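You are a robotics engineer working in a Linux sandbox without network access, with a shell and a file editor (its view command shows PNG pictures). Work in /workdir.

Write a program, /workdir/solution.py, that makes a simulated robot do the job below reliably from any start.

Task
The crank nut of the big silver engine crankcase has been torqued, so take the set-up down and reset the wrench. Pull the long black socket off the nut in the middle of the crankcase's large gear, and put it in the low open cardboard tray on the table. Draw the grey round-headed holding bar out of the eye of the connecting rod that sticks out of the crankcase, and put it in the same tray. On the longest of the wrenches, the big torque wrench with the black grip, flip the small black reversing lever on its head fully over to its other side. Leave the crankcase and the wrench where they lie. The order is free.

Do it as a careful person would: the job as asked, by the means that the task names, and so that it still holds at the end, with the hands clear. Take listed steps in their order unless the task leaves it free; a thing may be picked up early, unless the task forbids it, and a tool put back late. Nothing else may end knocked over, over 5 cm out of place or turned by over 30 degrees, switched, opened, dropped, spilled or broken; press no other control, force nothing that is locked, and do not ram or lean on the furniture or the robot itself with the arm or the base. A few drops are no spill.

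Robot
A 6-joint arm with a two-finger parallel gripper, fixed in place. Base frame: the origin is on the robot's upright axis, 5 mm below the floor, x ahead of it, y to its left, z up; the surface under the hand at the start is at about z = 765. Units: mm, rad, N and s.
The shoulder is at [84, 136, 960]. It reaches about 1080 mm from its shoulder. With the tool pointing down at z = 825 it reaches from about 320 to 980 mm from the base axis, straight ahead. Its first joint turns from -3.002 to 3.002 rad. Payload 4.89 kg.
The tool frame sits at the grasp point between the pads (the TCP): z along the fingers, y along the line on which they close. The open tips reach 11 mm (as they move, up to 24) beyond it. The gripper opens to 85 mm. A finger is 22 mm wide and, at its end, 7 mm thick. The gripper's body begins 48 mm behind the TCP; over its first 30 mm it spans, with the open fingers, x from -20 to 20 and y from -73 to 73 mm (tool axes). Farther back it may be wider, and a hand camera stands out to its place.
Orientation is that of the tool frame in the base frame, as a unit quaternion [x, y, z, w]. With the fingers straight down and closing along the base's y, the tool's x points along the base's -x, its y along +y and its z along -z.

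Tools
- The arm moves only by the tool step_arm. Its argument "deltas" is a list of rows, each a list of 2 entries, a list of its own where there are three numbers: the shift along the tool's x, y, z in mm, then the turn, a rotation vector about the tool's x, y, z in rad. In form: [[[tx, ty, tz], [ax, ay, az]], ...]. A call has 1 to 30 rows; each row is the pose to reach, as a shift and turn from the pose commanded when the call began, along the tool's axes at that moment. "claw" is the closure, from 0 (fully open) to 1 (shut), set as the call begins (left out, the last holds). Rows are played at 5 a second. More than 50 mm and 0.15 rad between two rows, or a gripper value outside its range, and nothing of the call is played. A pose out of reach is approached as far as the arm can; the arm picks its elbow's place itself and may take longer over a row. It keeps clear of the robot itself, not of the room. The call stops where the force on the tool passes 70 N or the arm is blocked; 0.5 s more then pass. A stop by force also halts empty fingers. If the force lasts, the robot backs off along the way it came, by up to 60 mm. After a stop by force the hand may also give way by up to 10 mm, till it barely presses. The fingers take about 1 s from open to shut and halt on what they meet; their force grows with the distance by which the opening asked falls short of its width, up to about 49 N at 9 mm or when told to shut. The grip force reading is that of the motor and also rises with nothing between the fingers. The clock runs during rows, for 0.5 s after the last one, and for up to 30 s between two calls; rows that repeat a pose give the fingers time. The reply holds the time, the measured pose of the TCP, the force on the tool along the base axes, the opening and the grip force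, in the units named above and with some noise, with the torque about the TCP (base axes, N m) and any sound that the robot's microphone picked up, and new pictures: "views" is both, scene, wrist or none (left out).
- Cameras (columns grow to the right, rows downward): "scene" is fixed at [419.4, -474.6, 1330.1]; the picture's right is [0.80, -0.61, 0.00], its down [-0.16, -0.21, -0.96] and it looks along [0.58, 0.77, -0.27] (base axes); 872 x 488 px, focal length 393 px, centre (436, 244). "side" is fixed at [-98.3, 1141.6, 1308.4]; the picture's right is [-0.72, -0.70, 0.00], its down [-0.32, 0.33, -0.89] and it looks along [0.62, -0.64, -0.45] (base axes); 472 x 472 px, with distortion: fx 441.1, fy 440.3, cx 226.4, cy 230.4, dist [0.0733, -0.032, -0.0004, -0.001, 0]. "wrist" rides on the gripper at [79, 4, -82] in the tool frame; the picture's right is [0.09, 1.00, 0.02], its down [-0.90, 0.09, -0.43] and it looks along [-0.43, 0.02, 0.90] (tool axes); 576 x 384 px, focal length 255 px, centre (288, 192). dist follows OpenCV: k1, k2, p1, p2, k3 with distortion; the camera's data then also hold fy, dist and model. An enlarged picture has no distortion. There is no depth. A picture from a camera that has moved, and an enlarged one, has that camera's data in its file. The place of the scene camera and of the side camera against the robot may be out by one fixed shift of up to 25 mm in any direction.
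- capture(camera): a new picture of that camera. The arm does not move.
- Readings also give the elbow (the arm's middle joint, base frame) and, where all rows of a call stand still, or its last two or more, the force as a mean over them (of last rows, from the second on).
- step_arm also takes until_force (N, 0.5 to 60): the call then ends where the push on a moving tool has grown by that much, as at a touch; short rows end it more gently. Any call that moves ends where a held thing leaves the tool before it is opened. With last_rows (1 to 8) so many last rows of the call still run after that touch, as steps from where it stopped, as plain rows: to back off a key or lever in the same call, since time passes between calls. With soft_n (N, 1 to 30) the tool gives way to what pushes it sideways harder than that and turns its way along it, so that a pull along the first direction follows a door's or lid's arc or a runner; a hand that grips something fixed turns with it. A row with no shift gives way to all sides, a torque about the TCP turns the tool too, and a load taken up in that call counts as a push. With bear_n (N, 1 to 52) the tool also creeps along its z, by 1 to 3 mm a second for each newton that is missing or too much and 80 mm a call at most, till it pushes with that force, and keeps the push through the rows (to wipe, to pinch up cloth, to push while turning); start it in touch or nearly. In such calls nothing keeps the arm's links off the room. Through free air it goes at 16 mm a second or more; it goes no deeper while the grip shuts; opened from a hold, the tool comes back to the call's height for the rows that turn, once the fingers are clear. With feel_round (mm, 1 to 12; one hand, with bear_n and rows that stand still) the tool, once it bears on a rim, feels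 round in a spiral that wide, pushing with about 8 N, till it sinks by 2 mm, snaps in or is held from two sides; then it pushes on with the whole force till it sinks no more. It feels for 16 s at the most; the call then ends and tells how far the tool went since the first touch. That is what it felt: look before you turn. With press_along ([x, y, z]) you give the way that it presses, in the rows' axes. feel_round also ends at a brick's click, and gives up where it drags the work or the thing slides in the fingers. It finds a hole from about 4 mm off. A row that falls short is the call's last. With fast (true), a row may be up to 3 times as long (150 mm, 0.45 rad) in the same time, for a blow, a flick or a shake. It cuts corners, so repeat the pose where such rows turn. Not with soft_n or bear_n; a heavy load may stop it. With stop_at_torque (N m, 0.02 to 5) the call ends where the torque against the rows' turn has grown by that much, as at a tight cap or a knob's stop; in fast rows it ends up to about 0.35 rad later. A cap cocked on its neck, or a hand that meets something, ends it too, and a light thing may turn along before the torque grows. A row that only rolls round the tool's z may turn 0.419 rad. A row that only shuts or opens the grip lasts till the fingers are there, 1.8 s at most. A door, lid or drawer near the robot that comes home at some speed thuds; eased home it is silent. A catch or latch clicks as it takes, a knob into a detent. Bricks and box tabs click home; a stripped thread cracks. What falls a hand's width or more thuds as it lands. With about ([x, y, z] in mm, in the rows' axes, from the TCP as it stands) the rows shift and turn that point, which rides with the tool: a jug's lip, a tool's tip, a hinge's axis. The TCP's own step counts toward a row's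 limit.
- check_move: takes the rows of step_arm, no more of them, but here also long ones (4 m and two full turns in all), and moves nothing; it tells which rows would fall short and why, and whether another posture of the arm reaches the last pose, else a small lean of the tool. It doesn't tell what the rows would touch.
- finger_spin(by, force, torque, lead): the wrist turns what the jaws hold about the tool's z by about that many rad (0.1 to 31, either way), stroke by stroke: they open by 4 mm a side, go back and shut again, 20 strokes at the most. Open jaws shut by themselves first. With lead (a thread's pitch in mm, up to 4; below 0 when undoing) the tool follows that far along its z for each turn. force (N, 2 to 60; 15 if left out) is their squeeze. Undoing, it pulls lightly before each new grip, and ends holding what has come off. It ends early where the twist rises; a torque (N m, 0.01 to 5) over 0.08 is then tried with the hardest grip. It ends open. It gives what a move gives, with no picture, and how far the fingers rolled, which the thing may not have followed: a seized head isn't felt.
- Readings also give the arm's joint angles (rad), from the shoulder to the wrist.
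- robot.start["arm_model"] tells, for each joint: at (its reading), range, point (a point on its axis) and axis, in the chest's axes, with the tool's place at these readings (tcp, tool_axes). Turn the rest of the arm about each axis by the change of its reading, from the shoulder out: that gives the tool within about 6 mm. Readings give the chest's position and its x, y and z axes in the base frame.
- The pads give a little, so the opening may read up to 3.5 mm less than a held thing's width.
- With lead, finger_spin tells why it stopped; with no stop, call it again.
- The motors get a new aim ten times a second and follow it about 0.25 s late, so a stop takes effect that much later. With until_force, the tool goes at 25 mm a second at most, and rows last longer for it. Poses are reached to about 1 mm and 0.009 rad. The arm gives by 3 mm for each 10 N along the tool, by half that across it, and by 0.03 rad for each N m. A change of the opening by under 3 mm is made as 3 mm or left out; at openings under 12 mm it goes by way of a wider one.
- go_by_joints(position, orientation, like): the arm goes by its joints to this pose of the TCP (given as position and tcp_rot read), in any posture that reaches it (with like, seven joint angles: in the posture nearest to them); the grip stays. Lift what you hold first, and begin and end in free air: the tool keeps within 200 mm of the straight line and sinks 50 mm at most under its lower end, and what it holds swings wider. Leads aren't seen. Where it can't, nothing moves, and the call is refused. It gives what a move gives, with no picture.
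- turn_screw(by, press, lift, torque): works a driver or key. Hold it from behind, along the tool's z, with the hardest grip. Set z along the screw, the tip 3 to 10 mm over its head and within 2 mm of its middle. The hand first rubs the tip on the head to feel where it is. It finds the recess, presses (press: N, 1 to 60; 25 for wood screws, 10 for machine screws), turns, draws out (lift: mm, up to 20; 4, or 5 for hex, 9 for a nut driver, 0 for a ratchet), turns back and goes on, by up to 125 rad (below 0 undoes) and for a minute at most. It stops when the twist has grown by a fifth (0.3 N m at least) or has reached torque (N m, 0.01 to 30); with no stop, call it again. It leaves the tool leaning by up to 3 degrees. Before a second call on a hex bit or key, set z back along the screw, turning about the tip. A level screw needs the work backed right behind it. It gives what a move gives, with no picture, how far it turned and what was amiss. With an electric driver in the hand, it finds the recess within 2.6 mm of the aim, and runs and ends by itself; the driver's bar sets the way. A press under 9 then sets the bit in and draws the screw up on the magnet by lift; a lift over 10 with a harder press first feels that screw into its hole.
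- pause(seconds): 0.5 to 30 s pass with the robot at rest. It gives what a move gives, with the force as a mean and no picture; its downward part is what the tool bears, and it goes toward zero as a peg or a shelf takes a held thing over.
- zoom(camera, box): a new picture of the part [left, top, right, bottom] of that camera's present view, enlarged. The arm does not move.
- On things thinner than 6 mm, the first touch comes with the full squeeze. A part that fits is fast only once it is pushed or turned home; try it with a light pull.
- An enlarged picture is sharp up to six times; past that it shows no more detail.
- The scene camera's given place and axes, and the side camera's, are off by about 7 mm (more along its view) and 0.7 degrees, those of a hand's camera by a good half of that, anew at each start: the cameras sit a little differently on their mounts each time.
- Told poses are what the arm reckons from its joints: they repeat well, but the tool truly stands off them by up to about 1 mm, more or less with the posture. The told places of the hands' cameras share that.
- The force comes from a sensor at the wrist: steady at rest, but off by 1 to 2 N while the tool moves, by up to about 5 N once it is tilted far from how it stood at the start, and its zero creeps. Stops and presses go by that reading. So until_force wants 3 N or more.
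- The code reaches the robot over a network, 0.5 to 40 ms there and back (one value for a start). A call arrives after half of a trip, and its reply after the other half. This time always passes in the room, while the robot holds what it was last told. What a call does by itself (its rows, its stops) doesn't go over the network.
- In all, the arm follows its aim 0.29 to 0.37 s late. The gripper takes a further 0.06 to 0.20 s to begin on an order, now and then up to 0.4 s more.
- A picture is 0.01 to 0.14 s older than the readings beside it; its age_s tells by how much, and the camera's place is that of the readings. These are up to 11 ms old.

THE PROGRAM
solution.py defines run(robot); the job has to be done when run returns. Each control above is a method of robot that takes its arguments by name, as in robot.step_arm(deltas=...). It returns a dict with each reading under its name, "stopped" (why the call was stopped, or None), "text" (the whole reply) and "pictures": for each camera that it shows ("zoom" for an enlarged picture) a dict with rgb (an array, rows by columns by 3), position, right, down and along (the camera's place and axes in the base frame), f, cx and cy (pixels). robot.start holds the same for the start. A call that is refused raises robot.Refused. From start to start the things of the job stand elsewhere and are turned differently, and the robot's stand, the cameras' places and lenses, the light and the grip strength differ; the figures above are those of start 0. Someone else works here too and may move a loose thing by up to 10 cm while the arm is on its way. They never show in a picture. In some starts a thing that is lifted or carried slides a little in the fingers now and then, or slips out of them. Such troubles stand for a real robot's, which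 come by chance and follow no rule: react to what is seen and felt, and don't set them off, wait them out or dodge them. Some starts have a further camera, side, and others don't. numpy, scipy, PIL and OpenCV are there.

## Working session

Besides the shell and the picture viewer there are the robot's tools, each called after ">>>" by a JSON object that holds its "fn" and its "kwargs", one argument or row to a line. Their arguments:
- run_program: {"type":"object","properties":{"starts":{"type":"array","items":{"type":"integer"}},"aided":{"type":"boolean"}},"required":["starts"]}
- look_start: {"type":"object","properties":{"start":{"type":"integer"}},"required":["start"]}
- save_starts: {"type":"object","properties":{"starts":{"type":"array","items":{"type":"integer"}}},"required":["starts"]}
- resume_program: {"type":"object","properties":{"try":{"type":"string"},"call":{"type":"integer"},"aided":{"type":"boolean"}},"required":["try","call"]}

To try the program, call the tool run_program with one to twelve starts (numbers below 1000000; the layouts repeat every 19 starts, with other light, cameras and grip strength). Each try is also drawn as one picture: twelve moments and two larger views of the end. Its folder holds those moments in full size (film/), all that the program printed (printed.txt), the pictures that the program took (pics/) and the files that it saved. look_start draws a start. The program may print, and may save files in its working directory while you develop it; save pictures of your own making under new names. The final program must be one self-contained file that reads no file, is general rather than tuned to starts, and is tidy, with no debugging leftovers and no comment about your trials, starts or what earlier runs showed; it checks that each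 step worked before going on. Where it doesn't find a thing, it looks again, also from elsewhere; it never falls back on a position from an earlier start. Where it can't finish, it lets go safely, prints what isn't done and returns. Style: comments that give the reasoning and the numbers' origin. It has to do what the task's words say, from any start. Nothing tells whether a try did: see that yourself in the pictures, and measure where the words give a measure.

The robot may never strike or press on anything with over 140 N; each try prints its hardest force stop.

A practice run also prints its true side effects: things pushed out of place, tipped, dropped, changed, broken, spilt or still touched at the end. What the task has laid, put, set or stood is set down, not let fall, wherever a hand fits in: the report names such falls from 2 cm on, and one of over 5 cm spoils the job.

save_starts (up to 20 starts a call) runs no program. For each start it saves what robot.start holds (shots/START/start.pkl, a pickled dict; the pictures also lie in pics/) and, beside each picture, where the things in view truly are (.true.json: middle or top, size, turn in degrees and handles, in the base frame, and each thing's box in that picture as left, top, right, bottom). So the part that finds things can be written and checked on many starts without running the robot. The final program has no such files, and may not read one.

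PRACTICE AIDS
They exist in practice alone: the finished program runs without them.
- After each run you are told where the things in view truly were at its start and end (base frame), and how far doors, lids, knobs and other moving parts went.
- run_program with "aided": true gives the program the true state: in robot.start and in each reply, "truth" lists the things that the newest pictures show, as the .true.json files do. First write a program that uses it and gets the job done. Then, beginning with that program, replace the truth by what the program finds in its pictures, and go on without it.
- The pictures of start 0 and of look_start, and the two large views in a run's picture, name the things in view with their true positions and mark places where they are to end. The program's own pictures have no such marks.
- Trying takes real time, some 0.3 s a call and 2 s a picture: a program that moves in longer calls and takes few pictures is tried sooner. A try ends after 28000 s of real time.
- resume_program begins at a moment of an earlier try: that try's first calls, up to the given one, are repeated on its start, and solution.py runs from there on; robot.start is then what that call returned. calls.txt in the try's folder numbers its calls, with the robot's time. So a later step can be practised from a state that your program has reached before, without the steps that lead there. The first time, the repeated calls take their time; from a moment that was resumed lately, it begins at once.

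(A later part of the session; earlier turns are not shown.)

>>> {"fn": "run_program", "kwargs": {
  "starts": [42001,42002,42003,42004,42005,42006,42007,42008,42009,42010,42011,42012]
}}

```text
start 42001: the program ran to its end; ended at 183 s after 89 calls; force stops 0; side effects: none; picture: runs/044_start42001/film.png
truly, at the start (base frame, mm): deep socket middle [849.0, 193.0, 961.0], turned -112.0 degrees; card tray top [633.0, 715.0, 764.0], turned 1.0 degrees; crank holding bar middle [840.0, 90.0, 899.0], turned -115.0 degrees; large torque wrench setting grip middle [650.0, 82.0, 779.0], turned to 0.0 degrees (shut 0.0, open 270.0); large starter gear middle [869.0, 182.0, 916.0], turned to 0.0 degrees (shut 0.0, open 360.0); connecting rod middle [854.0, 120.0, 877.0], turned to -12.3 degrees (shut 0.0, open 360.0); cam chain middle [808.0, 94.0, 808.0], turned to -3.1 degrees (shut -100.0, open 100.0); cam chain middle [829.0, 90.0, 818.0], turned to -5.5 degrees (shut -100.0, open 100.0); cam chain middle [853.0, 86.0, 830.0], turned to 1.4 degrees (shut -100.0, open 100.0); crankshaft middle [887.0, 172.0, 876.0], turned to -0.2 degrees (shut 0.0, open 360.0); chain tensioner guide middle [899.0, 33.0, 874.0], turned to -0.0 degrees (shut 0.0, open 12.0); small idler gear middle [930.0, 201.0, 937.0], turned to -0.0 degrees (shut 0.0, open 360.0); cam chain middle [879.0, 82.0, 842.0], turned to -1.5 degrees (shut -100.0, open 100.0)
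truly, at the end (base frame, mm): deep socket middle [680.0, 747.0, 803.0], turned -34.0 degrees; card tray top [633.0, 715.0, 764.0], turned 1.0 degrees; crank holding bar middle [594.0, 711.0, 779.0], turned 1.0 degrees; large torque wrench reversing lever middle [838.0, 392.0, 787.0], turned to 50.0 degrees (shut 0.0, open 50.0); large torque wrench square drive middle [851.0, 421.0, 791.0], turned to -0.0 degrees (shut 0.0, open 360.0); crank nut middle [863.0, 185.0, 930.0], turned -112.0 degrees; small idler gear middle [930.0, 201.0, 937.0], turned to -0.0 degrees (shut 0.0, open 360.0); small torque wrench setting grip middle [747.0, 470.0, 777.0], turned to 0.0 degrees (shut 0.0, open 270.0); large starter gear middle [869.0, 182.0, 916.0], turned to 0.0 degrees (shut 0.0, open 360.0); engine crankcase middle [945.0, 311.0, 853.0], turned -112.0 degrees; bubble wrap middle [892.0, 470.0, 763.0]; small torque wrench middle [886.0, 528.0, 777.0], turned -157.0 degrees; can lid middle [913.0, 721.0, 943.0], turned -19.0 degrees; large torque wrench middle [777.0, 289.0, 775.0], turned -119.0 degrees; taper punch middle [851.0, 545.0, 767.0], turned 112.0 degrees; crankshaft middle [887.0, 172.0, 876.0], turned to -0.2 degrees (shut 0.0, open 360.0)
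truly, parts that move: large torque wrench setting grip turns from 0 (shut) to 270 (open) degrees: 0 at the start, 0 to 0 on the way, 0 at the end; large starter gear turns from 0 (shut) to 360 (open) degrees: 0 at the start, 0 to 0 on the way, 0 at the end; connecting rod turns from 0 (shut) to 360 (open) degrees: -12.3 at the start, -12.3 to -12.2 on the way, -12.3 at the end; cam chain turns from -100 (shut) to 100 (open) degrees: -3.1 at the start, -3.1 to -3.1 on the way, -3.1 at the end; cam chain turns from -100 (shut) to 100 (open) degrees: -5.5 at the start, -5.6 to -5.5 on the way, -5.6 at the end; cam chain turns from -100 (shut) to 100 (open) degrees: 1.4 at the start, 1.4 to 1.4 on the way, 1.4 at the end; crankshaft turns from 0 (shut) to 360 (open) degrees: -0.2 at the start, -0.2 to -0.2 on the way, -0.2 at the end; chain tensioner guide turns from 0 (shut) to 12 (open) degrees: -0 at the start, -0 to -0 on the way, -0 at the end
Done: socket and bar are in the tray, and the lever is over.

start 42002: the program ran to its end; ended at 196 s after 95 calls; force stops 0; side effects: none; picture: runs/044_start42002/film.png
truly, at the start (base frame, mm): deep socket middle [612.0, 604.0, 954.0], turned -67.0 degrees; card tray top [49.0, 680.0, 758.0], turned -96.0 degrees; crank holding bar middle [679.0, 525.0, 892.0], turned -70.0 degrees; lube cap middle [173.0, 435.0, 844.0], turned 179.0 degrees; assembly lube bottle middle [173.0, 435.0, 799.0], turned 179.0 degrees; low cardboard tray middle [49.0, 680.0, 779.0], turned -96.0 degrees
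truly, at the end (base frame, mm): deep socket middle [92.0, 702.0, 797.0], turned -30.0 degrees; card tray top [49.0, 680.0, 758.0], turned -96.0 degrees; crank holding bar middle [-4.0, 681.0, 772.0], turned -6.0 degrees; large torque wrench reversing lever middle [463.0, 737.0, 780.0], turned to 50.0 degrees (shut 0.0, open 50.0); large torque wrench square drive middle [453.0, 766.0, 785.0], turned to -0.0 degrees (shut 0.0, open 360.0); small torque wrench setting grip middle [344.0, 727.0, 770.0], turned to 0.0 degrees (shut 0.0, open 270.0); crank nut middle [628.0, 608.0, 924.0], turned -67.0 degrees; small idler gear middle [663.0, 667.0, 930.0], turned to -0.0 degrees (shut 0.0, open 360.0); large starter gear middle [634.0, 610.0, 910.0], turned to 0.0 degrees (shut 0.0, open 360.0); engine crankcase middle [596.0, 756.0, 847.0], turned -67.0 degrees; bubble wrap middle [446.0, 830.0, 757.0]; small torque wrench middle [401.0, 867.0, 771.0], turned -112.0 degrees; can lid middle [284.0, 1023.0, 936.0], turned 26.0 degrees; taper punch middle [365.0, 855.0, 760.0], turned 157.0 degrees; large torque wrench middle [490.0, 620.0, 768.0], turned -76.0 degrees; extension bar middle [458.0, 914.0, 771.0], turned -112.0 degrees
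truly, parts that move: large starter gear turns from 0 (shut) to 360 (open) degrees: 0 at the start, 0 to 0 on the way, 0 at the end; small idler gear turns from 0 (shut) to 360 (open) degrees: -0 at the start, -0 to -0 on the way, -0 at the end; crankshaft turns from 0 (shut) to 360 (open) degrees: -0.2 at the start, -0.2 to -0.2 on the way, -0.2 at the end; connecting rod turns from 0 (shut) to 360 (open) degrees: -12.3 at the start, -12.3 to -12.3 on the way, -12.3 at the end; chain tensioner guide turns from 0 (shut) to 12 (open) degrees: -0 at the start, -0 to -0 on the way, -0 at the end; cam chain turns from -100 (shut) to 100 (open) degrees: -3.1 at the start, -3.1 to -3.1 on the way, -3.1 at the end; large torque wrench square drive turns from 0 (shut) to 360 (open) degrees: -0 at the start, -0 to -0 on the way, -0 at the end; large torque wrench setting grip turns from 0 (shut) to 270 (open) degrees: 0 at the start, 0 to 0 on the way, 0 at the end
Done: socket and bar are in the tray, and the lever is over.

start 42003: the program ran to its end; ended at 181 s after 90 calls; force stops 0; side effects: none; picture: runs/044_start42003/film.png
truly, at the start (base frame, mm): deep socket middle [586.0, 650.0, 963.0], turned -69.0 degrees; card tray top [116.0, 578.0, 767.0], turned 38.0 degrees; crank holding bar middle [650.0, 568.0, 901.0], turned -73.0 degrees; large torque wrench reversing lever middle [437.0, 788.0, 789.0], turned to -0.0 degrees (shut 0.0, open 50.0); lid middle [398.0, 413.0, 978.0], turned 157.0 degrees; motor oil bottle middle [398.0, 413.0, 874.0], turned 157.0 degrees; large torque wrench setting grip middle [515.0, 434.0, 781.0], turned to 0.0 degrees (shut 0.0, open 270.0); low cardboard tray middle [116.0, 578.0, 788.0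], turned 38.0 degrees
truly, at the end (base frame, mm): deep socket middle [134.0, 625.0, 805.0], turned 15.0 degrees; card tray top [116.0, 578.0, 767.0], turned 38.0 degrees; crank holding bar middle [83.0, 544.0, 781.0], turned 39.0 degrees; large torque wrench reversing lever middle [443.0, 788.0, 789.0], turned to 50.0 degrees (shut 0.0, open 50.0); large torque wrench square drive middle [433.0, 817.0, 794.0], turned to -0.0 degrees (shut 0.0, open 360.0); crank nut middle [602.0, 654.0, 933.0], turned -69.0 degrees; small idler gear middle [640.0, 711.0, 939.0], turned to -0.0 degrees (shut 0.0, open 360.0); large starter gear middle [609.0, 655.0, 919.0], turned to 0.0 degrees (shut 0.0, open 360.0); small torque wrench setting grip middle [323.0, 784.0, 779.0], turned to 0.0 degrees (shut 0.0, open 270.0); engine crankcase middle [577.0, 802.0, 856.0], turned -69.0 degrees; bubble wrap middle [430.0, 883.0, 766.0]; small torque wrench middle [386.0, 922.0, 780.0], turned -115.0 degrees; large torque wrench middle [468.0, 670.0, 777.0], turned -76.0 degrees; taper punch middle [349.0, 911.0, 769.0], turned 155.0 degrees; small torque wrench reversing lever middle [414.0, 956.0, 782.0], turned to 0.0 degrees (shut 0.0, open 50.0); can lid middle [275.0, 1082.0, 945.0], turned 23.0 degrees
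truly, parts that move: large torque wrench reversing lever turns from 0 (shut) to 50 (open) degrees: -0 at the start, -0 to 50 on the way, 50 at the end; large torque wrench setting grip turns from 0 (shut) to 270 (open) degrees: 0 at the start, 0 to 0 on the way, 0 at the end; large starter gear turns from 0 (shut) to 360 (open) degrees: 0 at the start, 0 to 0 on the way, 0 at the end; small idler gear turns from 0 (shut) to 360 (open) degrees: -0 at the start, -0 to -0 on the way, -0 at the end; crankshaft turns from 0 (shut) to 360 (open) degrees: -0.2 at the start, -0.2 to -0.2 on the way, -0.2 at the end; connecting rod turns from 0 (shut) to 360 (open) degrees: -12.3 at the start, -12.3 to -12.3 on the way, -12.3 at the end; cam chain turns from -100 (shut) to 100 (open) degrees: -1.5 at the start, -1.5 to -1.5 on the way, -1.5 at the end; cam chain turns from -100 (shut) to 100 (open) degrees: 1.4 at the start, 1.4 to 1.4 on the way, 1.4 at the end
Done: socket and bar are in the tray, and the lever is over.

start 42004: the program ran to its end; ended at 195 s after 93 calls; force stops 0; side effects: none; picture: runs/044_start42004/film.png
truly, at the start (base frame, mm): deep socket middle [842.0, 97.0, 961.0], turned -114.0 degrees; card tray top [521.0, 725.0, 764.0], turned -65.0 degrees; crank holding bar middle [830.0, -6.0, 899.0], turned -117.0 degrees; large torque wrench setting grip middle [639.0, -7.0, 779.0], turned to 0.0 degrees (shut 0.0, open 270.0); large starter gear middle [861.0, 85.0, 916.0], turned to 0.0 degrees (shut 0.0, open 360.0); connecting rod middle [844.0, 24.0, 877.0], turned to -12.3 degrees (shut 0.0, open 360.0); cam chain middle [797.0, -1.0, 808.0], turned to -3.1 degrees (shut -100.0, open 100.0); cam chain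 middle [818.0, -5.0, 818.0], turned to -5.5 degrees (shut -100.0, open 100.0); cam chain middle [842.0, -10.0, 830.0], turned to 1.4 degrees (shut -100.0, open 100.0); crankshaft middle [879.0, 74.0, 876.0], turned to -0.2 degrees (shut 0.0, open 360.0); chain tensioner guide middle [886.0, -65.0, 874.0], turned to -0.0 degrees (shut 0.0, open 12.0); cam chain middle [868.0, -15.0, 842.0], turned to -1.5 degrees (shut -100.0, open 100.0); small idler gear middle [923.0, 102.0, 937.0], turned to -0.0 degrees (shut 0.0, open 360.0)
truly, at the end (base frame, mm): deep socket middle [561.0, 696.0, 803.0], turned -90.0 degrees; card tray top [521.0, 725.0, 764.0], turned -65.0 degrees; crank holding bar middle [500.0, 754.0, 779.0], turned -65.0 degrees; large torque wrench reversing lever middle [838.0, 295.0, 787.0], turned to 50.0 degrees (shut 0.0, open 50.0); large torque wrench square drive middle [851.0, 323.0, 791.0], turned to -0.0 degrees (shut 0.0, open 360.0); small idler gear middle [923.0, 102.0, 937.0], turned to -0.0 degrees (shut 0.0, open 360.0); crank nut middle [856.0, 88.0, 930.0], turned -114.0 degrees; large starter gear middle [861.0, 85.0, 916.0], turned to 0.0 degrees (shut 0.0, open 360.0); engine crankcase middle [942.0, 212.0, 853.0], turned -114.0 degrees; small torque wrench setting grip middle [749.0, 377.0, 777.0], turned to 0.0 degrees (shut 0.0, open 270.0); bubble wrap middle [895.0, 372.0, 764.0]; small torque wrench middle [891.0, 430.0, 777.0], turned -159.0 degrees; large torque wrench middle [773.0, 194.0, 775.0], turned -121.0 degrees; taper punch middle [857.0, 449.0, 767.0], turned 110.0 degrees; can lid middle [925.0, 622.0, 943.0], turned -21.0 degrees; crankshaft middle [879.0, 74.0, 876.0], turned to -0.2 degrees (shut 0.0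, open 360.0)
truly, parts that move: large torque wrench setting grip turns from 0 (shut) to 270 (open) degrees: 0 at the start, 0 to 0 on the way, 0 at the end; large starter gear turns from 0 (shut) to 360 (open) degrees: 0 at the start, 0 to 0 on the way, 0 at the end; connecting rod turns from 0 (shut) to 360 (open) degrees: -12.3 at the start, -12.3 to -12.2 on the way, -12.3 at the end; cam chain turns from -100 (shut) to 100 (open) degrees: -3.1 at the start, -3.1 to -3.1 on the way, -3.1 at the end; cam chain turns from -100 (shut) to 100 (open) degrees: -5.5 at the start, -5.6 to -5.5 on the way, -5.6 at the end; cam chain turns from -100 (shut) to 100 (open) degrees: 1.4 at the start, 1.4 to 1.4 on the way, 1.4 at the end; crankshaft turns from 0 (shut) to 360 (open) degrees: -0.2 at the start, -0.2 to -0.2 on the way, -0.2 at the end; chain tensioner guide turns from 0 (shut) to 12 (open) degrees: -0 at the start, -0 to -0 on the way, -0 at the end
Done: socket and bar are in the tray, and the lever is over.

start 42005: the program ran to its end; ended at 207 s after 102 calls; force stops 0; side effects: none; picture: runs/044_start42005/film.png
truly, at the start (base frame, mm): deep socket middle [861.0, 68.0, 966.0], turned -106.0 degrees; card tray top [556.0, 658.0, 769.0], turned -120.0 degrees; crank holding bar middle [862.0, -36.0, 904.0], turned -110.0 degrees; large torque wrench reversing lever middle [826.0, 268.0, 792.0], turned to -0.0 degrees (shut 0.0, open 50.0); paint can middle [470.0, 310.0, 844.0], turned 149.0 degrees
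truly, at the end (base frame, mm): deep socket middle [608.0, 663.0, 808.0], turned -60.0 degrees; card tray top [556.0, 658.0, 769.0], turned -120.0 degrees; crank holding bar middle [518.0, 679.0, 784.0], turned -29.0 degrees; large torque wrench reversing lever middle [833.0, 265.0, 792.0], turned to 50.0 degrees (shut 0.0, open 50.0); large torque wrench square drive middle [842.0, 295.0, 797.0], turned to -0.0 degrees (shut 0.0, open 360.0); crank nut middle [876.0, 61.0, 936.0], turned -107.0 degrees; small idler gear middle [941.0, 83.0, 942.0], turned to -0.0 degrees (shut 0.0, open 360.0); large starter gear middle [882.0, 58.0, 922.0], turned to 0.0 degrees (shut 0.0, open 360.0); small torque wrench setting grip middle [733.0, 334.0, 782.0], turned to 0.0 degrees (shut 0.0, open 270.0); engine crankcase middle [946.0, 194.0, 859.0], turned -106.0 degrees; bubble wrap middle [878.0, 347.0, 769.0]; small torque wrench middle [867.0, 405.0, 783.0], turned -152.0 degrees; large torque wrench middle [783.0, 156.0, 780.0], turned -113.0 degrees; taper punch middle [831.0, 419.0, 773.0], turned 118.0 degrees; can lid middle [876.0, 600.0, 948.0], turned -14.0 degrees; crankshaft middle [901.0, 50.0, 881.0], turned to -0.2 degrees (shut 0.0, open 360.0)
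truly, parts that move: large torque wrench reversing lever turns from 0 (shut) to 50 (open) degrees: -0 at the start, -0 to 50 on the way, 50 at the end; large starter gear turns from 0 (shut) to 360 (open) degrees: 0 at the start, 0 to 0 on the way, 0 at the end; small idler gear turns from 0 (shut) to 360 (open) degrees: -0 at the start, -0 to -0 on the way, -0 at the end; crankshaft turns from 0 (shut) to 360 (open) degrees: -0.2 at the start, -0.2 to -0.2 on the way, -0.2 at the end; connecting rod turns from 0 (shut) to 360 (open) degrees: -12.3 at the start, -12.3 to -12.2 on the way, -12.3 at the end; cam chain turns from -100 (shut) to 100 (open) degrees: -1.5 at the start, -1.5 to -1.5 on the way, -1.5 at the end; cam chain turns from -100 (shut) to 100 (open) degrees: 1.4 at the start, 1.4 to 1.4 on the way, 1.4 at the end; chain tensioner guide turns from 0 (shut) to 12 (open) degrees: -0 at the start, -0 to -0 on the way, -0 at the end
Done: socket and bar are in the tray, and the lever is over.

start 42006: the program ran to its end; ended at 201 s after 99 calls; force stops 0; side effects: none; picture: runs/044_start42006/film.png
truly, at the start (base frame, mm): deep socket middle [770.0, 273.0, 959.0], turned -106.0 degrees; card tray top [396.0, 764.0, 763.0], turned -173.0 degrees; crank holding bar middle [772.0, 170.0, 897.0], turned -110.0 degrees; large torque wrench reversing lever middle [733.0, 473.0, 785.0], turned to -0.0 degrees (shut 0.0, open 50.0); measuring jug middle [403.0, 426.0, 831.0], turned 143.0 degrees
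truly, at the end (base frame, mm): deep socket middle [437.0, 794.0, 802.0], turned -16.0 degrees; card tray top [396.0, 764.0, 763.0], turned -173.0 degrees; crank holding bar middle [351.0, 751.0, 777.0], turned 8.0 degrees; large torque wrench reversing lever middle [738.0, 471.0, 785.0], turned to 50.0 degrees (shut 0.0, open 50.0); large torque wrench square drive middle [748.0, 500.0, 790.0], turned to 0.0 degrees (shut 0.0, open 360.0); crank nut middle [785.0, 267.0, 929.0], turned -106.0 degrees; small idler gear middle [849.0, 290.0, 935.0], turned to -0.0 degrees (shut 0.0, open 360.0); large starter gear middle [791.0, 264.0, 915.0], turned to 0.0 degrees (shut 0.0, open 360.0); small torque wrench setting grip middle [640.0, 538.0, 776.0], turned to 0.0 degrees (shut 0.0, open 270.0); engine crankcase middle [854.0, 401.0, 852.0], turned -106.0 degrees; bubble wrap middle [784.0, 553.0, 762.0]; small torque wrench middle [773.0, 611.0, 776.0], turned -151.0 degrees; can lid middle [780.0, 806.0, 941.0], turned -13.0 degrees; taper punch middle [736.0, 624.0, 765.0], turned 118.0 degrees; large torque wrench middle [688.0, 362.0, 773.0], turned -114.0 degrees; extension bar middle [847.0, 611.0, 776.0], turned -151.0 degrees
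truly, parts that move: large torque wrench reversing lever turns from 0 (shut) to 50 (open) degrees: -0 at the start, -0 to 50 on the way, 50 at the end; large starter gear turns from 0 (shut) to 360 (open) degrees: 0 at the start, 0 to 0 on the way, 0 at the end; small idler gear turns from 0 (shut) to 360 (open) degrees: -0 at the start, -0 to -0 on the way, -0 at the end; crankshaft turns from 0 (shut) to 360 (open) degrees: -0.2 at the start, -0.2 to -0.2 on the way, -0.2 at the end; connecting rod turns from 0 (shut) to 360 (open) degrees: -12.3 at the start, -12.3 to -12.3 on the way, -12.3 at the end; cam chain turns from -100 (shut) to 100 (open) degrees: -1.5 at the start, -1.5 to -1.5 on the way, -1.5 at the end; chain tensioner guide turns from 0 (shut) to 12 (open) degrees: -0 at the start, -0 to -0 on the way, -0 at the end; cam chain turns from -100 (shut) to 100 (open) degrees: 1.4 at the start, 1.4 to 1.4 on the way, 1.4 at the end
Done: socket and bar are in the tray, and the lever is over.

start 42007: the program ran to its end; ended at 183 s after 90 calls; force stops 0; side effects: none; picture: runs/044_start42007/film.png
truly, at the start (base frame, mm): deep socket middle [809.0, 109.0, 954.0], turned -113.0 degrees; card tray top [475.0, 551.0, 758.0], turned -62.0 degrees; crank holding bar middle [799.0, 6.0, 892.0], turned -116.0 degrees; large torque wrench reversing lever middle [796.0, 311.0, 780.0], turned to -0.0 degrees (shut 0.0, open 50.0); hand guard bracket middle [396.0, 316.0, 804.0], turned -46.0 degrees
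truly, at the end (base frame, mm): deep socket middle [519.0, 527.0, 797.0], turned -92.0 degrees; card tray top [475.0, 551.0, 758.0], turned -62.0 degrees; crank holding bar middle [457.0, 584.0, 773.0], turned -63.0 degrees; large torque wrench reversing lever middle [801.0, 307.0, 780.0], turned to 50.0 degrees (shut 0.0, open 50.0); large torque wrench square drive middle [815.0, 336.0, 785.0], turned to -0.0 degrees (shut 0.0, open 360.0); small idler gear middle [890.0, 116.0, 931.0], turned to -0.0 degrees (shut 0.0, open 360.0); crank nut middle [823.0, 101.0, 924.0], turned -113.0 degrees; engine crankcase middle [907.0, 226.0, 847.0], turned -112.0 degrees; large starter gear middle [829.0, 97.0, 910.0], turned to 0.0 degrees (shut 0.0, open 360.0); small torque wrench setting grip middle [710.0, 387.0, 771.0], turned to 0.0 degrees (shut 0.0, open 270.0); bubble wrap middle [856.0, 385.0, 757.0]; small torque wrench middle [851.0, 443.0, 771.0], turned -158.0 degrees; can lid middle [880.0, 636.0, 936.0], turned -20.0 degrees; taper punch middle [816.0, 461.0, 761.0], turned 112.0 degrees; extension bar middle [925.0, 435.0, 771.0], turned -158.0 degrees; large torque wrench middle [738.0, 205.0, 768.0], turned -120.0 degrees
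truly, parts that move: large torque wrench reversing lever turns from 0 (shut) to 50 (open) degrees: -0 at the start, -0 to 50 on the way, 50 at the end; large starter gear turns from 0 (shut) to 360 (open) degrees: 0 at the start, 0 to 0 on the way, 0 at the end; small idler gear turns from 0 (shut) to 360 (open) degrees: -0 at the start, -0 to -0 on the way, -0 at the end; crankshaft turns from 0 (shut) to 360 (open) degrees: -0.2 at the start, -0.2 to -0.2 on the way, -0.2 at the end; connecting rod turns from 0 (shut) to 360 (open) degrees: -12.3 at the start, -12.3 to -12.3 on the way, -12.3 at the end; cam chain turns from -100 (shut) to 100 (open) degrees: -1.5 at the start, -1.5 to -1.5 on the way, -1.5 at the end; cam chain turns from -100 (shut) to 100 (open) degrees: 1.4 at the start, 1.4 to 1.4 on the way, 1.4 at the end; chain tensioner guide turns from 0 (shut) to 12 (open) degrees: -0 at the start, -0 to -0 on the way, -0 at the end
Done: socket and bar are in the tray, and the lever is over.

start 42008: the program ran to its end; ended at 188 s after 92 calls; force stops 0; side effects: none; picture: runs/044_start42008/film.png
truly, at the start (base frame, mm): deep socket middle [758.0, 240.0, 952.0], turned -105.0 degrees; card tray top [368.0, 790.0, 755.0], turned -173.0 degrees; crank holding bar middle [762.0, 137.0, 890.0], turned -108.0 degrees; lube cap middle [526.0, 173.0, 843.0], turned 59.0 degrees; assembly lube bottle middle [526.0, 173.0, 798.0], turned 59.0 degrees; large torque wrench setting grip middle [574.0, 106.0, 770.0], turned to 0.0 degrees (shut 0.0, open 270.0); large starter gear middle [780.0, 231.0, 908.0], turned to 0.0 degrees (shut 0.0, open 360.0); connecting rod middle [772.0, 169.0, 868.0], turned to -12.3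 degrees (shut 0.0, open 360.0); cam chain middle [730.0, 137.0, 800.0], turned to -3.1 degrees (shut -100.0, open 100.0); crankshaft middle [798.0, 224.0, 867.0], turned to -0.2 degrees (shut 0.0, open 360.0); cam chain middle [751.0, 136.0, 810.0], turned to -5.5 degrees (shut -100.0, open 100.0); small idler gear middle [837.0, 258.0, 928.0], turned to -0.0 degrees (shut 0.0, open 360.0); cam chain middle [775.0, 135.0, 821.0], turned to 1.4 degrees (shut -100.0, open 100.0)
truly, at the end (base frame, mm): deep socket middle [406.0, 822.0, 794.0], turned -18.0 degrees; card tray top [368.0, 790.0, 755.0], turned -173.0 degrees; crank holding bar middle [327.0, 780.0, 770.0], turned 7.0 degrees; large torque wrench reversing lever middle [723.0, 437.0, 778.0], turned to 50.0 degrees (shut 0.0, open 50.0); large torque wrench square drive middle [733.0, 466.0, 783.0], turned to 0.0 degrees (shut 0.0, open 360.0); crank nut middle [773.0, 234.0, 922.0], turned -105.0 degrees; small idler gear middle [837.0, 258.0, 928.0], turned to -0.0 degrees (shut 0.0, open 360.0); small torque wrench setting grip middle [623.0, 503.0, 768.0], turned to 0.0 degrees (shut 0.0, open 270.0); large starter gear middle [780.0, 231.0, 908.0], turned to 0.0 degrees (shut 0.0, open 360.0); engine crankcase middle [840.0, 369.0, 845.0], turned -105.0 degrees; bubble wrap middle [768.0, 520.0, 755.0]; small torque wrench middle [755.0, 577.0, 769.0], turned -150.0 degrees; can lid middle [758.0, 772.0, 934.0], turned -12.0 degrees; small torque wrench reversing lever middle [797.0, 589.0, 771.0], turned to 0.0 degrees (shut 0.0, open 50.0); taper punch middle [719.0, 590.0, 758.0], turned 119.0 degrees; large torque wrench middle [672.0, 328.0, 766.0], turned -114.0 degrees
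truly, parts that move: large torque wrench setting grip turns from 0 (shut) to 270 (open) degrees: 0 at the start, 0 to 0 on the way, 0 at the end; large starter gear turns from 0 (shut) to 360 (open) degrees: 0 at the start, 0 to 0 on the way, 0 at the end; connecting rod turns from 0 (shut) to 360 (open) degrees: -12.3 at the start, -12.3 to -12.2 on the way, -12.3 at the end; cam chain turns from -100 (shut) to 100 (open) degrees: -3.1 at the start, -3.1 to -3.1 on the way, -3.1 at the end; crankshaft turns from 0 (shut) to 360 (open) degrees: -0.2 at the start, -0.2 to -0.2 on the way, -0.2 at the end; cam chain turns from -100 (shut) to 100 (open) degrees: -5.5 at the start, -5.6 to -5.5 on the way, -5.6 at the end; small idler gear turns from 0 (shut) to 360 (open) degrees: -0 at the start, -0 to -0 on the way, -0 at the end; cam chain turns from -100 (shut) to 100 (open) degrees: 1.4 at the start, 1.4 to 1.4 on the way, 1.4 at the end
Done: socket and bar are in the tray, and the lever is over.

start 42009: the program ran to its end; ended at 184 s after 93 calls; force stops 0; side effects: none; picture: runs/044_start42009/film.png
truly, at the start (base frame, mm): deep socket middle [805.0, 269.0, 965.0], turned -105.0 degrees; card tray top [453.0, 805.0, 769.0], turned 134.0 degrees; crank holding bar middle [808.0, 165.0, 903.0], turned -109.0 degrees; large torque wrench setting grip middle [620.0, 136.0, 783.0], turned to 0.0 degrees (shut 0.0, open 270.0); chain tensioner guide middle [872.0, 116.0, 879.0], turned to -0.0 degrees (shut 0.0, open 12.0); bottle cap middle [946.0, 75.0, 953.0], turned -83.0 degrees; connecting rod middle [818.0, 197.0, 882.0], turned to -12.3 degrees (shut 0.0, open 360.0); cam chain middle [775.0, 166.0, 813.0], turned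 to -3.1 degrees (shut -100.0, open 100.0); cam chain middle [796.0, 165.0, 823.0], turned to -5.5 degrees (shut -100.0, open 100.0)
truly, at the end (base frame, mm): deep socket middle [502.0, 791.0, 808.0], turned -75.0 degrees; card tray top [453.0, 805.0, 769.0], turned 134.0 degrees; crank holding bar middle [422.0, 837.0, 783.0], turned -46.0 degrees; large torque wrench reversing lever middle [773.0, 466.0, 791.0], turned to 50.0 degrees (shut 0.0, open 50.0); large torque wrench square drive middle [782.0, 496.0, 796.0], turned to -0.0 degrees (shut 0.0, open 360.0); crank nut middle [820.0, 262.0, 935.0], turned -105.0 degrees; small torque wrench setting grip middle [672.0, 532.0, 782.0], turned to 0.0 degrees (shut 0.0, open 270.0); small idler gear middle [884.0, 286.0, 942.0], turned to -0.0 degrees (shut 0.0, open 360.0); large starter gear middle [826.0, 260.0, 921.0], turned to 0.0 degrees (shut 0.0, open 360.0); engine crankcase middle [887.0, 397.0, 858.0], turned -105.0 degrees; bubble wrap middle [817.0, 549.0, 768.0]; small torque wrench middle [804.0, 606.0, 782.0], turned -151.0 degrees; large torque wrench middle [722.0, 357.0, 779.0], turned -113.0 degrees; taper punch middle [768.0, 619.0, 772.0], turned 119.0 degrees; can lid middle [810.0, 801.0, 947.0], turned -13.0 degrees; small torque wrench reversing lever middle [847.0, 617.0, 784.0], turned to 0.0 degrees (shut 0.0, open 50.0)
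truly, parts that move: large torque wrench setting grip turns from 0 (shut) to 270 (open) degrees: 0 at the start, 0 to 0 on the way, 0 at the end; chain tensioner guide turns from 0 (shut) to 12 (open) degrees: -0 at the start, -0 to -0 on the way, -0 at the end; connecting rod turns from 0 (shut) to 360 (open) degrees: -12.3 at the start, -12.3 to -12.2 on the way, -12.3 at the end; cam chain turns from -100 (shut) to 100 (open) degrees: -3.1 at the start, -3.1 to -3.1 on the way, -3.1 at the end; cam chain turns from -100 (shut) to 100 (open) degrees: -5.5 at the start, -5.6 to -5.5 on the way, -5.6 at the end; large starter gear turns from 0 (shut) to 360 (open) degrees: 0 at the start, 0 to 0 on the way, 0 at the end; small idler gear turns from 0 (shut) to 360 (open) degrees: -0 at the start, -0 to -0 on the way, -0 at the end; crankshaft turns from 0 (shut) to 360 (open) degrees: -0.2 at the start, -0.2 to -0.2 on the way, -0.2 at the end
Done: socket and bar are in the tray, and the lever is over.

start 42010: the program ran to its end; ended at 181 s after 93 calls; force stops 0; side effects: none; picture: runs/044_start42010/film.png
truly, at the start (base frame, mm): deep socket middle [811.0, 201.0, 969.0], turned -109.0 degrees; card tray top [454.0, 396.0, 772.0], turned -69.0 degrees; crank holding bar middle [808.0, 98.0, 907.0], turned -112.0 degrees; large torque wrench reversing lever middle [784.0, 403.0, 795.0], turned to -0.0 degrees (shut 0.0, open 50.0)
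truly, at the end (base frame, mm): deep socket middle [494.0, 366.0, 811.0], turned -95.0 degrees; card tray top [454.0, 396.0, 772.0], turned -69.0 degrees; crank holding bar middle [440.0, 432.0, 787.0], turned -69.0 degrees; large torque wrench reversing lever middle [791.0, 399.0, 795.0], turned to 50.0 degrees (shut 0.0, open 50.0); large torque wrench square drive middle [801.0, 428.0, 799.0], turned to 0.0 degrees (shut 0.0, open 360.0); crank nut middle [825.0, 194.0, 938.0], turned -109.0 degrees; small idler gear middle [891.0, 214.0, 945.0], turned to -0.0 degrees (shut 0.0, open 360.0); large starter gear middle [832.0, 191.0, 924.0], turned to 0.0 degrees (shut 0.0, open 360.0); engine crankcase middle [901.0, 325.0, 861.0], turned -109.0 degrees; small torque wrench setting grip middle [694.0, 473.0, 785.0], turned to 0.0 degrees (shut 0.0, open 270.0); bubble wrap middle [839.0, 480.0, 771.0]; large torque wrench middle [736.0, 292.0, 783.0], turned -116.0 degrees; small torque wrench middle [831.0, 538.0, 785.0], turned -154.0 degrees; taper punch middle [795.0, 553.0, 775.0], turned 115.0 degrees; crankshaft middle [850.0, 182.0, 884.0], turned to -0.2 degrees (shut 0.0, open 360.0); can lid middle [848.0, 732.0, 951.0], turned -16.0 degrees
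truly, parts that move: large torque wrench reversing lever turns from 0 (shut) to 50 (open) degrees: -0 at the start, -0 to 50 on the way, 50 at the end; large starter gear turns from 0 (shut) to 360 (open) degrees: 0 at the start, 0 to 0 on the way, 0 at the end; small idler gear turns from 0 (shut) to 360 (open) degrees: -0 at the start, -0 to -0 on the way, -0 at the end; crankshaft turns from 0 (shut) to 360 (open) degrees: -0.2 at the start, -0.2 to -0.2 on the way, -0.2 at the end; connecting rod turns from 0 (shut) to 360 (open) degrees: -12.3 at the start, -12.3 to -12.2 on the way, -12.3 at the end; cam chain turns from -100 (shut) to 100 (open) degrees: -1.5 at the start, -1.5 to -1.5 on the way, -1.5 at the end; cam chain turns from -100 (shut) to 100 (open) degrees: 1.4 at the start, 1.4 to 1.4 on the way, 1.4 at the end; chain tensioner guide turns from 0 (shut) to 12 (open) degrees: -0 at the start, -0 to -0 on the way, -0 at the end
Done: socket and bar are in the tray, and the lever is over.

start 42011: the program ran to its end; ended at 185 s after 95 calls; force stops 0; side effects: none; picture: runs/044_start42011/film.png
truly, at the start (base frame, mm): deep socket middle [245.0, -770.0, 964.0], turned 160.0 degrees; card tray top [664.0, -489.0, 767.0], turned -100.0 degrees; crank holding bar middle [141.0, -765.0, 902.0], turned 156.0 degrees; large torque wrench reversing lever middle [447.0, -748.0, 790.0], turned to -0.0 degrees (shut 0.0, open 50.0)
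truly, at the end (base frame, mm): deep socket middle [683.0, -537.0, 806.0], turned -126.0 degrees; card tray top [664.0, -489.0, 767.0], turned -100.0 degrees; crank holding bar middle [664.0, -454.0, 782.0], turned -101.0 degrees; large torque wrench reversing lever middle [444.0, -753.0, 790.0], turned to 50.0 degrees (shut 0.0, open 50.0); large torque wrench square drive middle [473.0, -764.0, 795.0], turned to -0.0 degrees (shut 0.0, open 360.0); small torque wrench setting grip middle [519.0, -660.0, 780.0], turned to 0.0 degrees (shut 0.0, open 270.0); small idler gear middle [256.0, -851.0, 940.0], turned to -0.0 degrees (shut 0.0, open 360.0); can lid middle [775.0, -819.0, 946.0], turned -107.0 degrees; small torque wrench middle [581.0, -798.0, 781.0], turned 114.0 degrees; bubble wrap middle [523.0, -805.0, 767.0]; engine crankcase middle [366.0, -863.0, 857.0], turned 160.0 degrees; large starter gear middle [234.0, -791.0, 920.0], turned to 0.0 degrees (shut 0.0, open 360.0); taper punch middle [597.0, -763.0, 770.0], turned 24.0 degrees; small torque wrench reversing lever middle [589.0, -841.0, 783.0], turned to 0.0 degrees (shut 0.0, open 50.0); extension bar middle [576.0, -872.0, 781.0], turned 114.0 degrees; large torque wrench middle [339.0, -695.0, 778.0], turned 153.0 degrees
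truly, parts that move: large torque wrench reversing lever turns from 0 (shut) to 50 (open) degrees: -0 at the start, -0 to 50 on the way, 50 at the end; small idler gear turns from 0 (shut) to 360 (open) degrees: -0 at the start, -0 to -0 on the way, -0 at the end; large starter gear turns from 0 (shut) to 360 (open) degrees: 0 at the start, 0 to 0 on the way, 0 at the end; crankshaft turns from 0 (shut) to 360 (open) degrees: -0.2 at the start, -0.2 to -0.2 on the way, -0.2 at the end; connecting rod turns from 0 (shut) to 360 (open) degrees: -12.3 at the start, -12.3 to -12.1 on the way, -12.3 at the end; cam chain turns from -100 (shut) to 100 (open) degrees: -1.5 at the start, -1.5 to -1.5 on the way, -1.5 at the end; chain tensioner guide turns from 0 (shut) to 12 (open) degrees: -0 at the start, -0 to -0 on the way, -0 at the end; cam chain turns from -100 (shut) to 100 (open) degrees: 1.4 at the start, 1.4 to 1.4 on the way, 1.4 at the end
Done: socket and bar are in the tray, and the lever is over.

start 42012: the program ran to its end; ended at 176 s after 90 calls; force stops 0; side effects: none; picture: runs/044_start42012/film.png
truly, at the start (base frame, mm): deep socket middle [812.0, 211.0, 956.0], turned -107.0 degrees; card tray top [438.0, 514.0, 760.0], turned -37.0 degrees; crank holding bar middle [812.0, 108.0, 894.0], turned -111.0 degrees
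truly, at the end (base frame, mm): deep socket middle [489.0, 509.0, 799.0], turned -62.0 degrees; card tray top [438.0, 514.0, 760.0], turned -37.0 degrees; crank holding bar middle [400.0, 535.0, 774.0], turned -37.0 degrees; large torque wrench reversing lever middle [785.0, 409.0, 782.0], turned to 50.0 degrees (shut 0.0, open 50.0); large torque wrench square drive middle [796.0, 438.0, 787.0], turned to -0.0 degrees (shut 0.0, open 360.0); small idler gear middle [892.0, 226.0, 932.0], turned to -0.0 degrees (shut 0.0, open 360.0); crank nut middle [827.0, 205.0, 926.0], turned -107.0 degrees; small torque wrench setting grip middle [688.0, 479.0, 772.0], turned to 0.0 degrees (shut 0.0, open 270.0); engine crankcase middle [899.0, 337.0, 849.0], turned -107.0 degrees; large starter gear middle [833.0, 202.0, 912.0], turned to 0.0 degrees (shut 0.0, open 360.0); bubble wrap middle [833.0, 491.0, 759.0]; small torque wrench middle [822.0, 549.0, 773.0], turned -153.0 degrees; can lid middle [833.0, 743.0, 938.0], turned -14.0 degrees; small torque wrench reversing lever middle [865.0, 558.0, 775.0], turned to 0.0 degrees (shut 0.0, open 50.0); taper punch middle [786.0, 563.0, 763.0], turned 117.0 degrees; extension bar middle [896.0, 548.0, 773.0], turned -153.0 degrees
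truly, parts that move: large starter gear turns from 0 (shut) to 360 (open) degrees: 0 at the start, 0 to 0 on the way, 0 at the end; small idler gear turns from 0 (shut) to 360 (open) degrees: -0 at the start, -0 to -0 on the way, -0 at the end; crankshaft turns from 0 (shut) to 360 (open) degrees: -0.2 at the start, -0.2 to -0.2 on the way, -0.2 at the end; cam chain turns from -100 (shut) to 100 (open) degrees: -1.5 at the start, -1.5 to -1.5 on the way, -1.5 at the end; cam chain turns from -100 (shut) to 100 (open) degrees: 1.4 at the start, 1.4 to 1.4 on the way, 1.4 at the end; chain tensioner guide turns from 0 (shut) to 12 (open) degrees: -0 at the start, -0 to -0 on the way, -0 at the end; cam chain turns from -100 (shut) to 100 (open) degrees: -5.5 at the start, -5.6 to -5.5 on the way, -5.6 at the end; cam chain turns from -100 (shut) to 100 (open) degrees: -3.1 at the start, -3.1 to -3.1 on the way, -3.1 at the end
Done: socket and bar are in the tray, and the lever is over.
```

```bash
cd /workdir && cmp solution.py parts/final_v4.py && echo same && wc -l solution.py
```

```text
same
1180 solution.py
```

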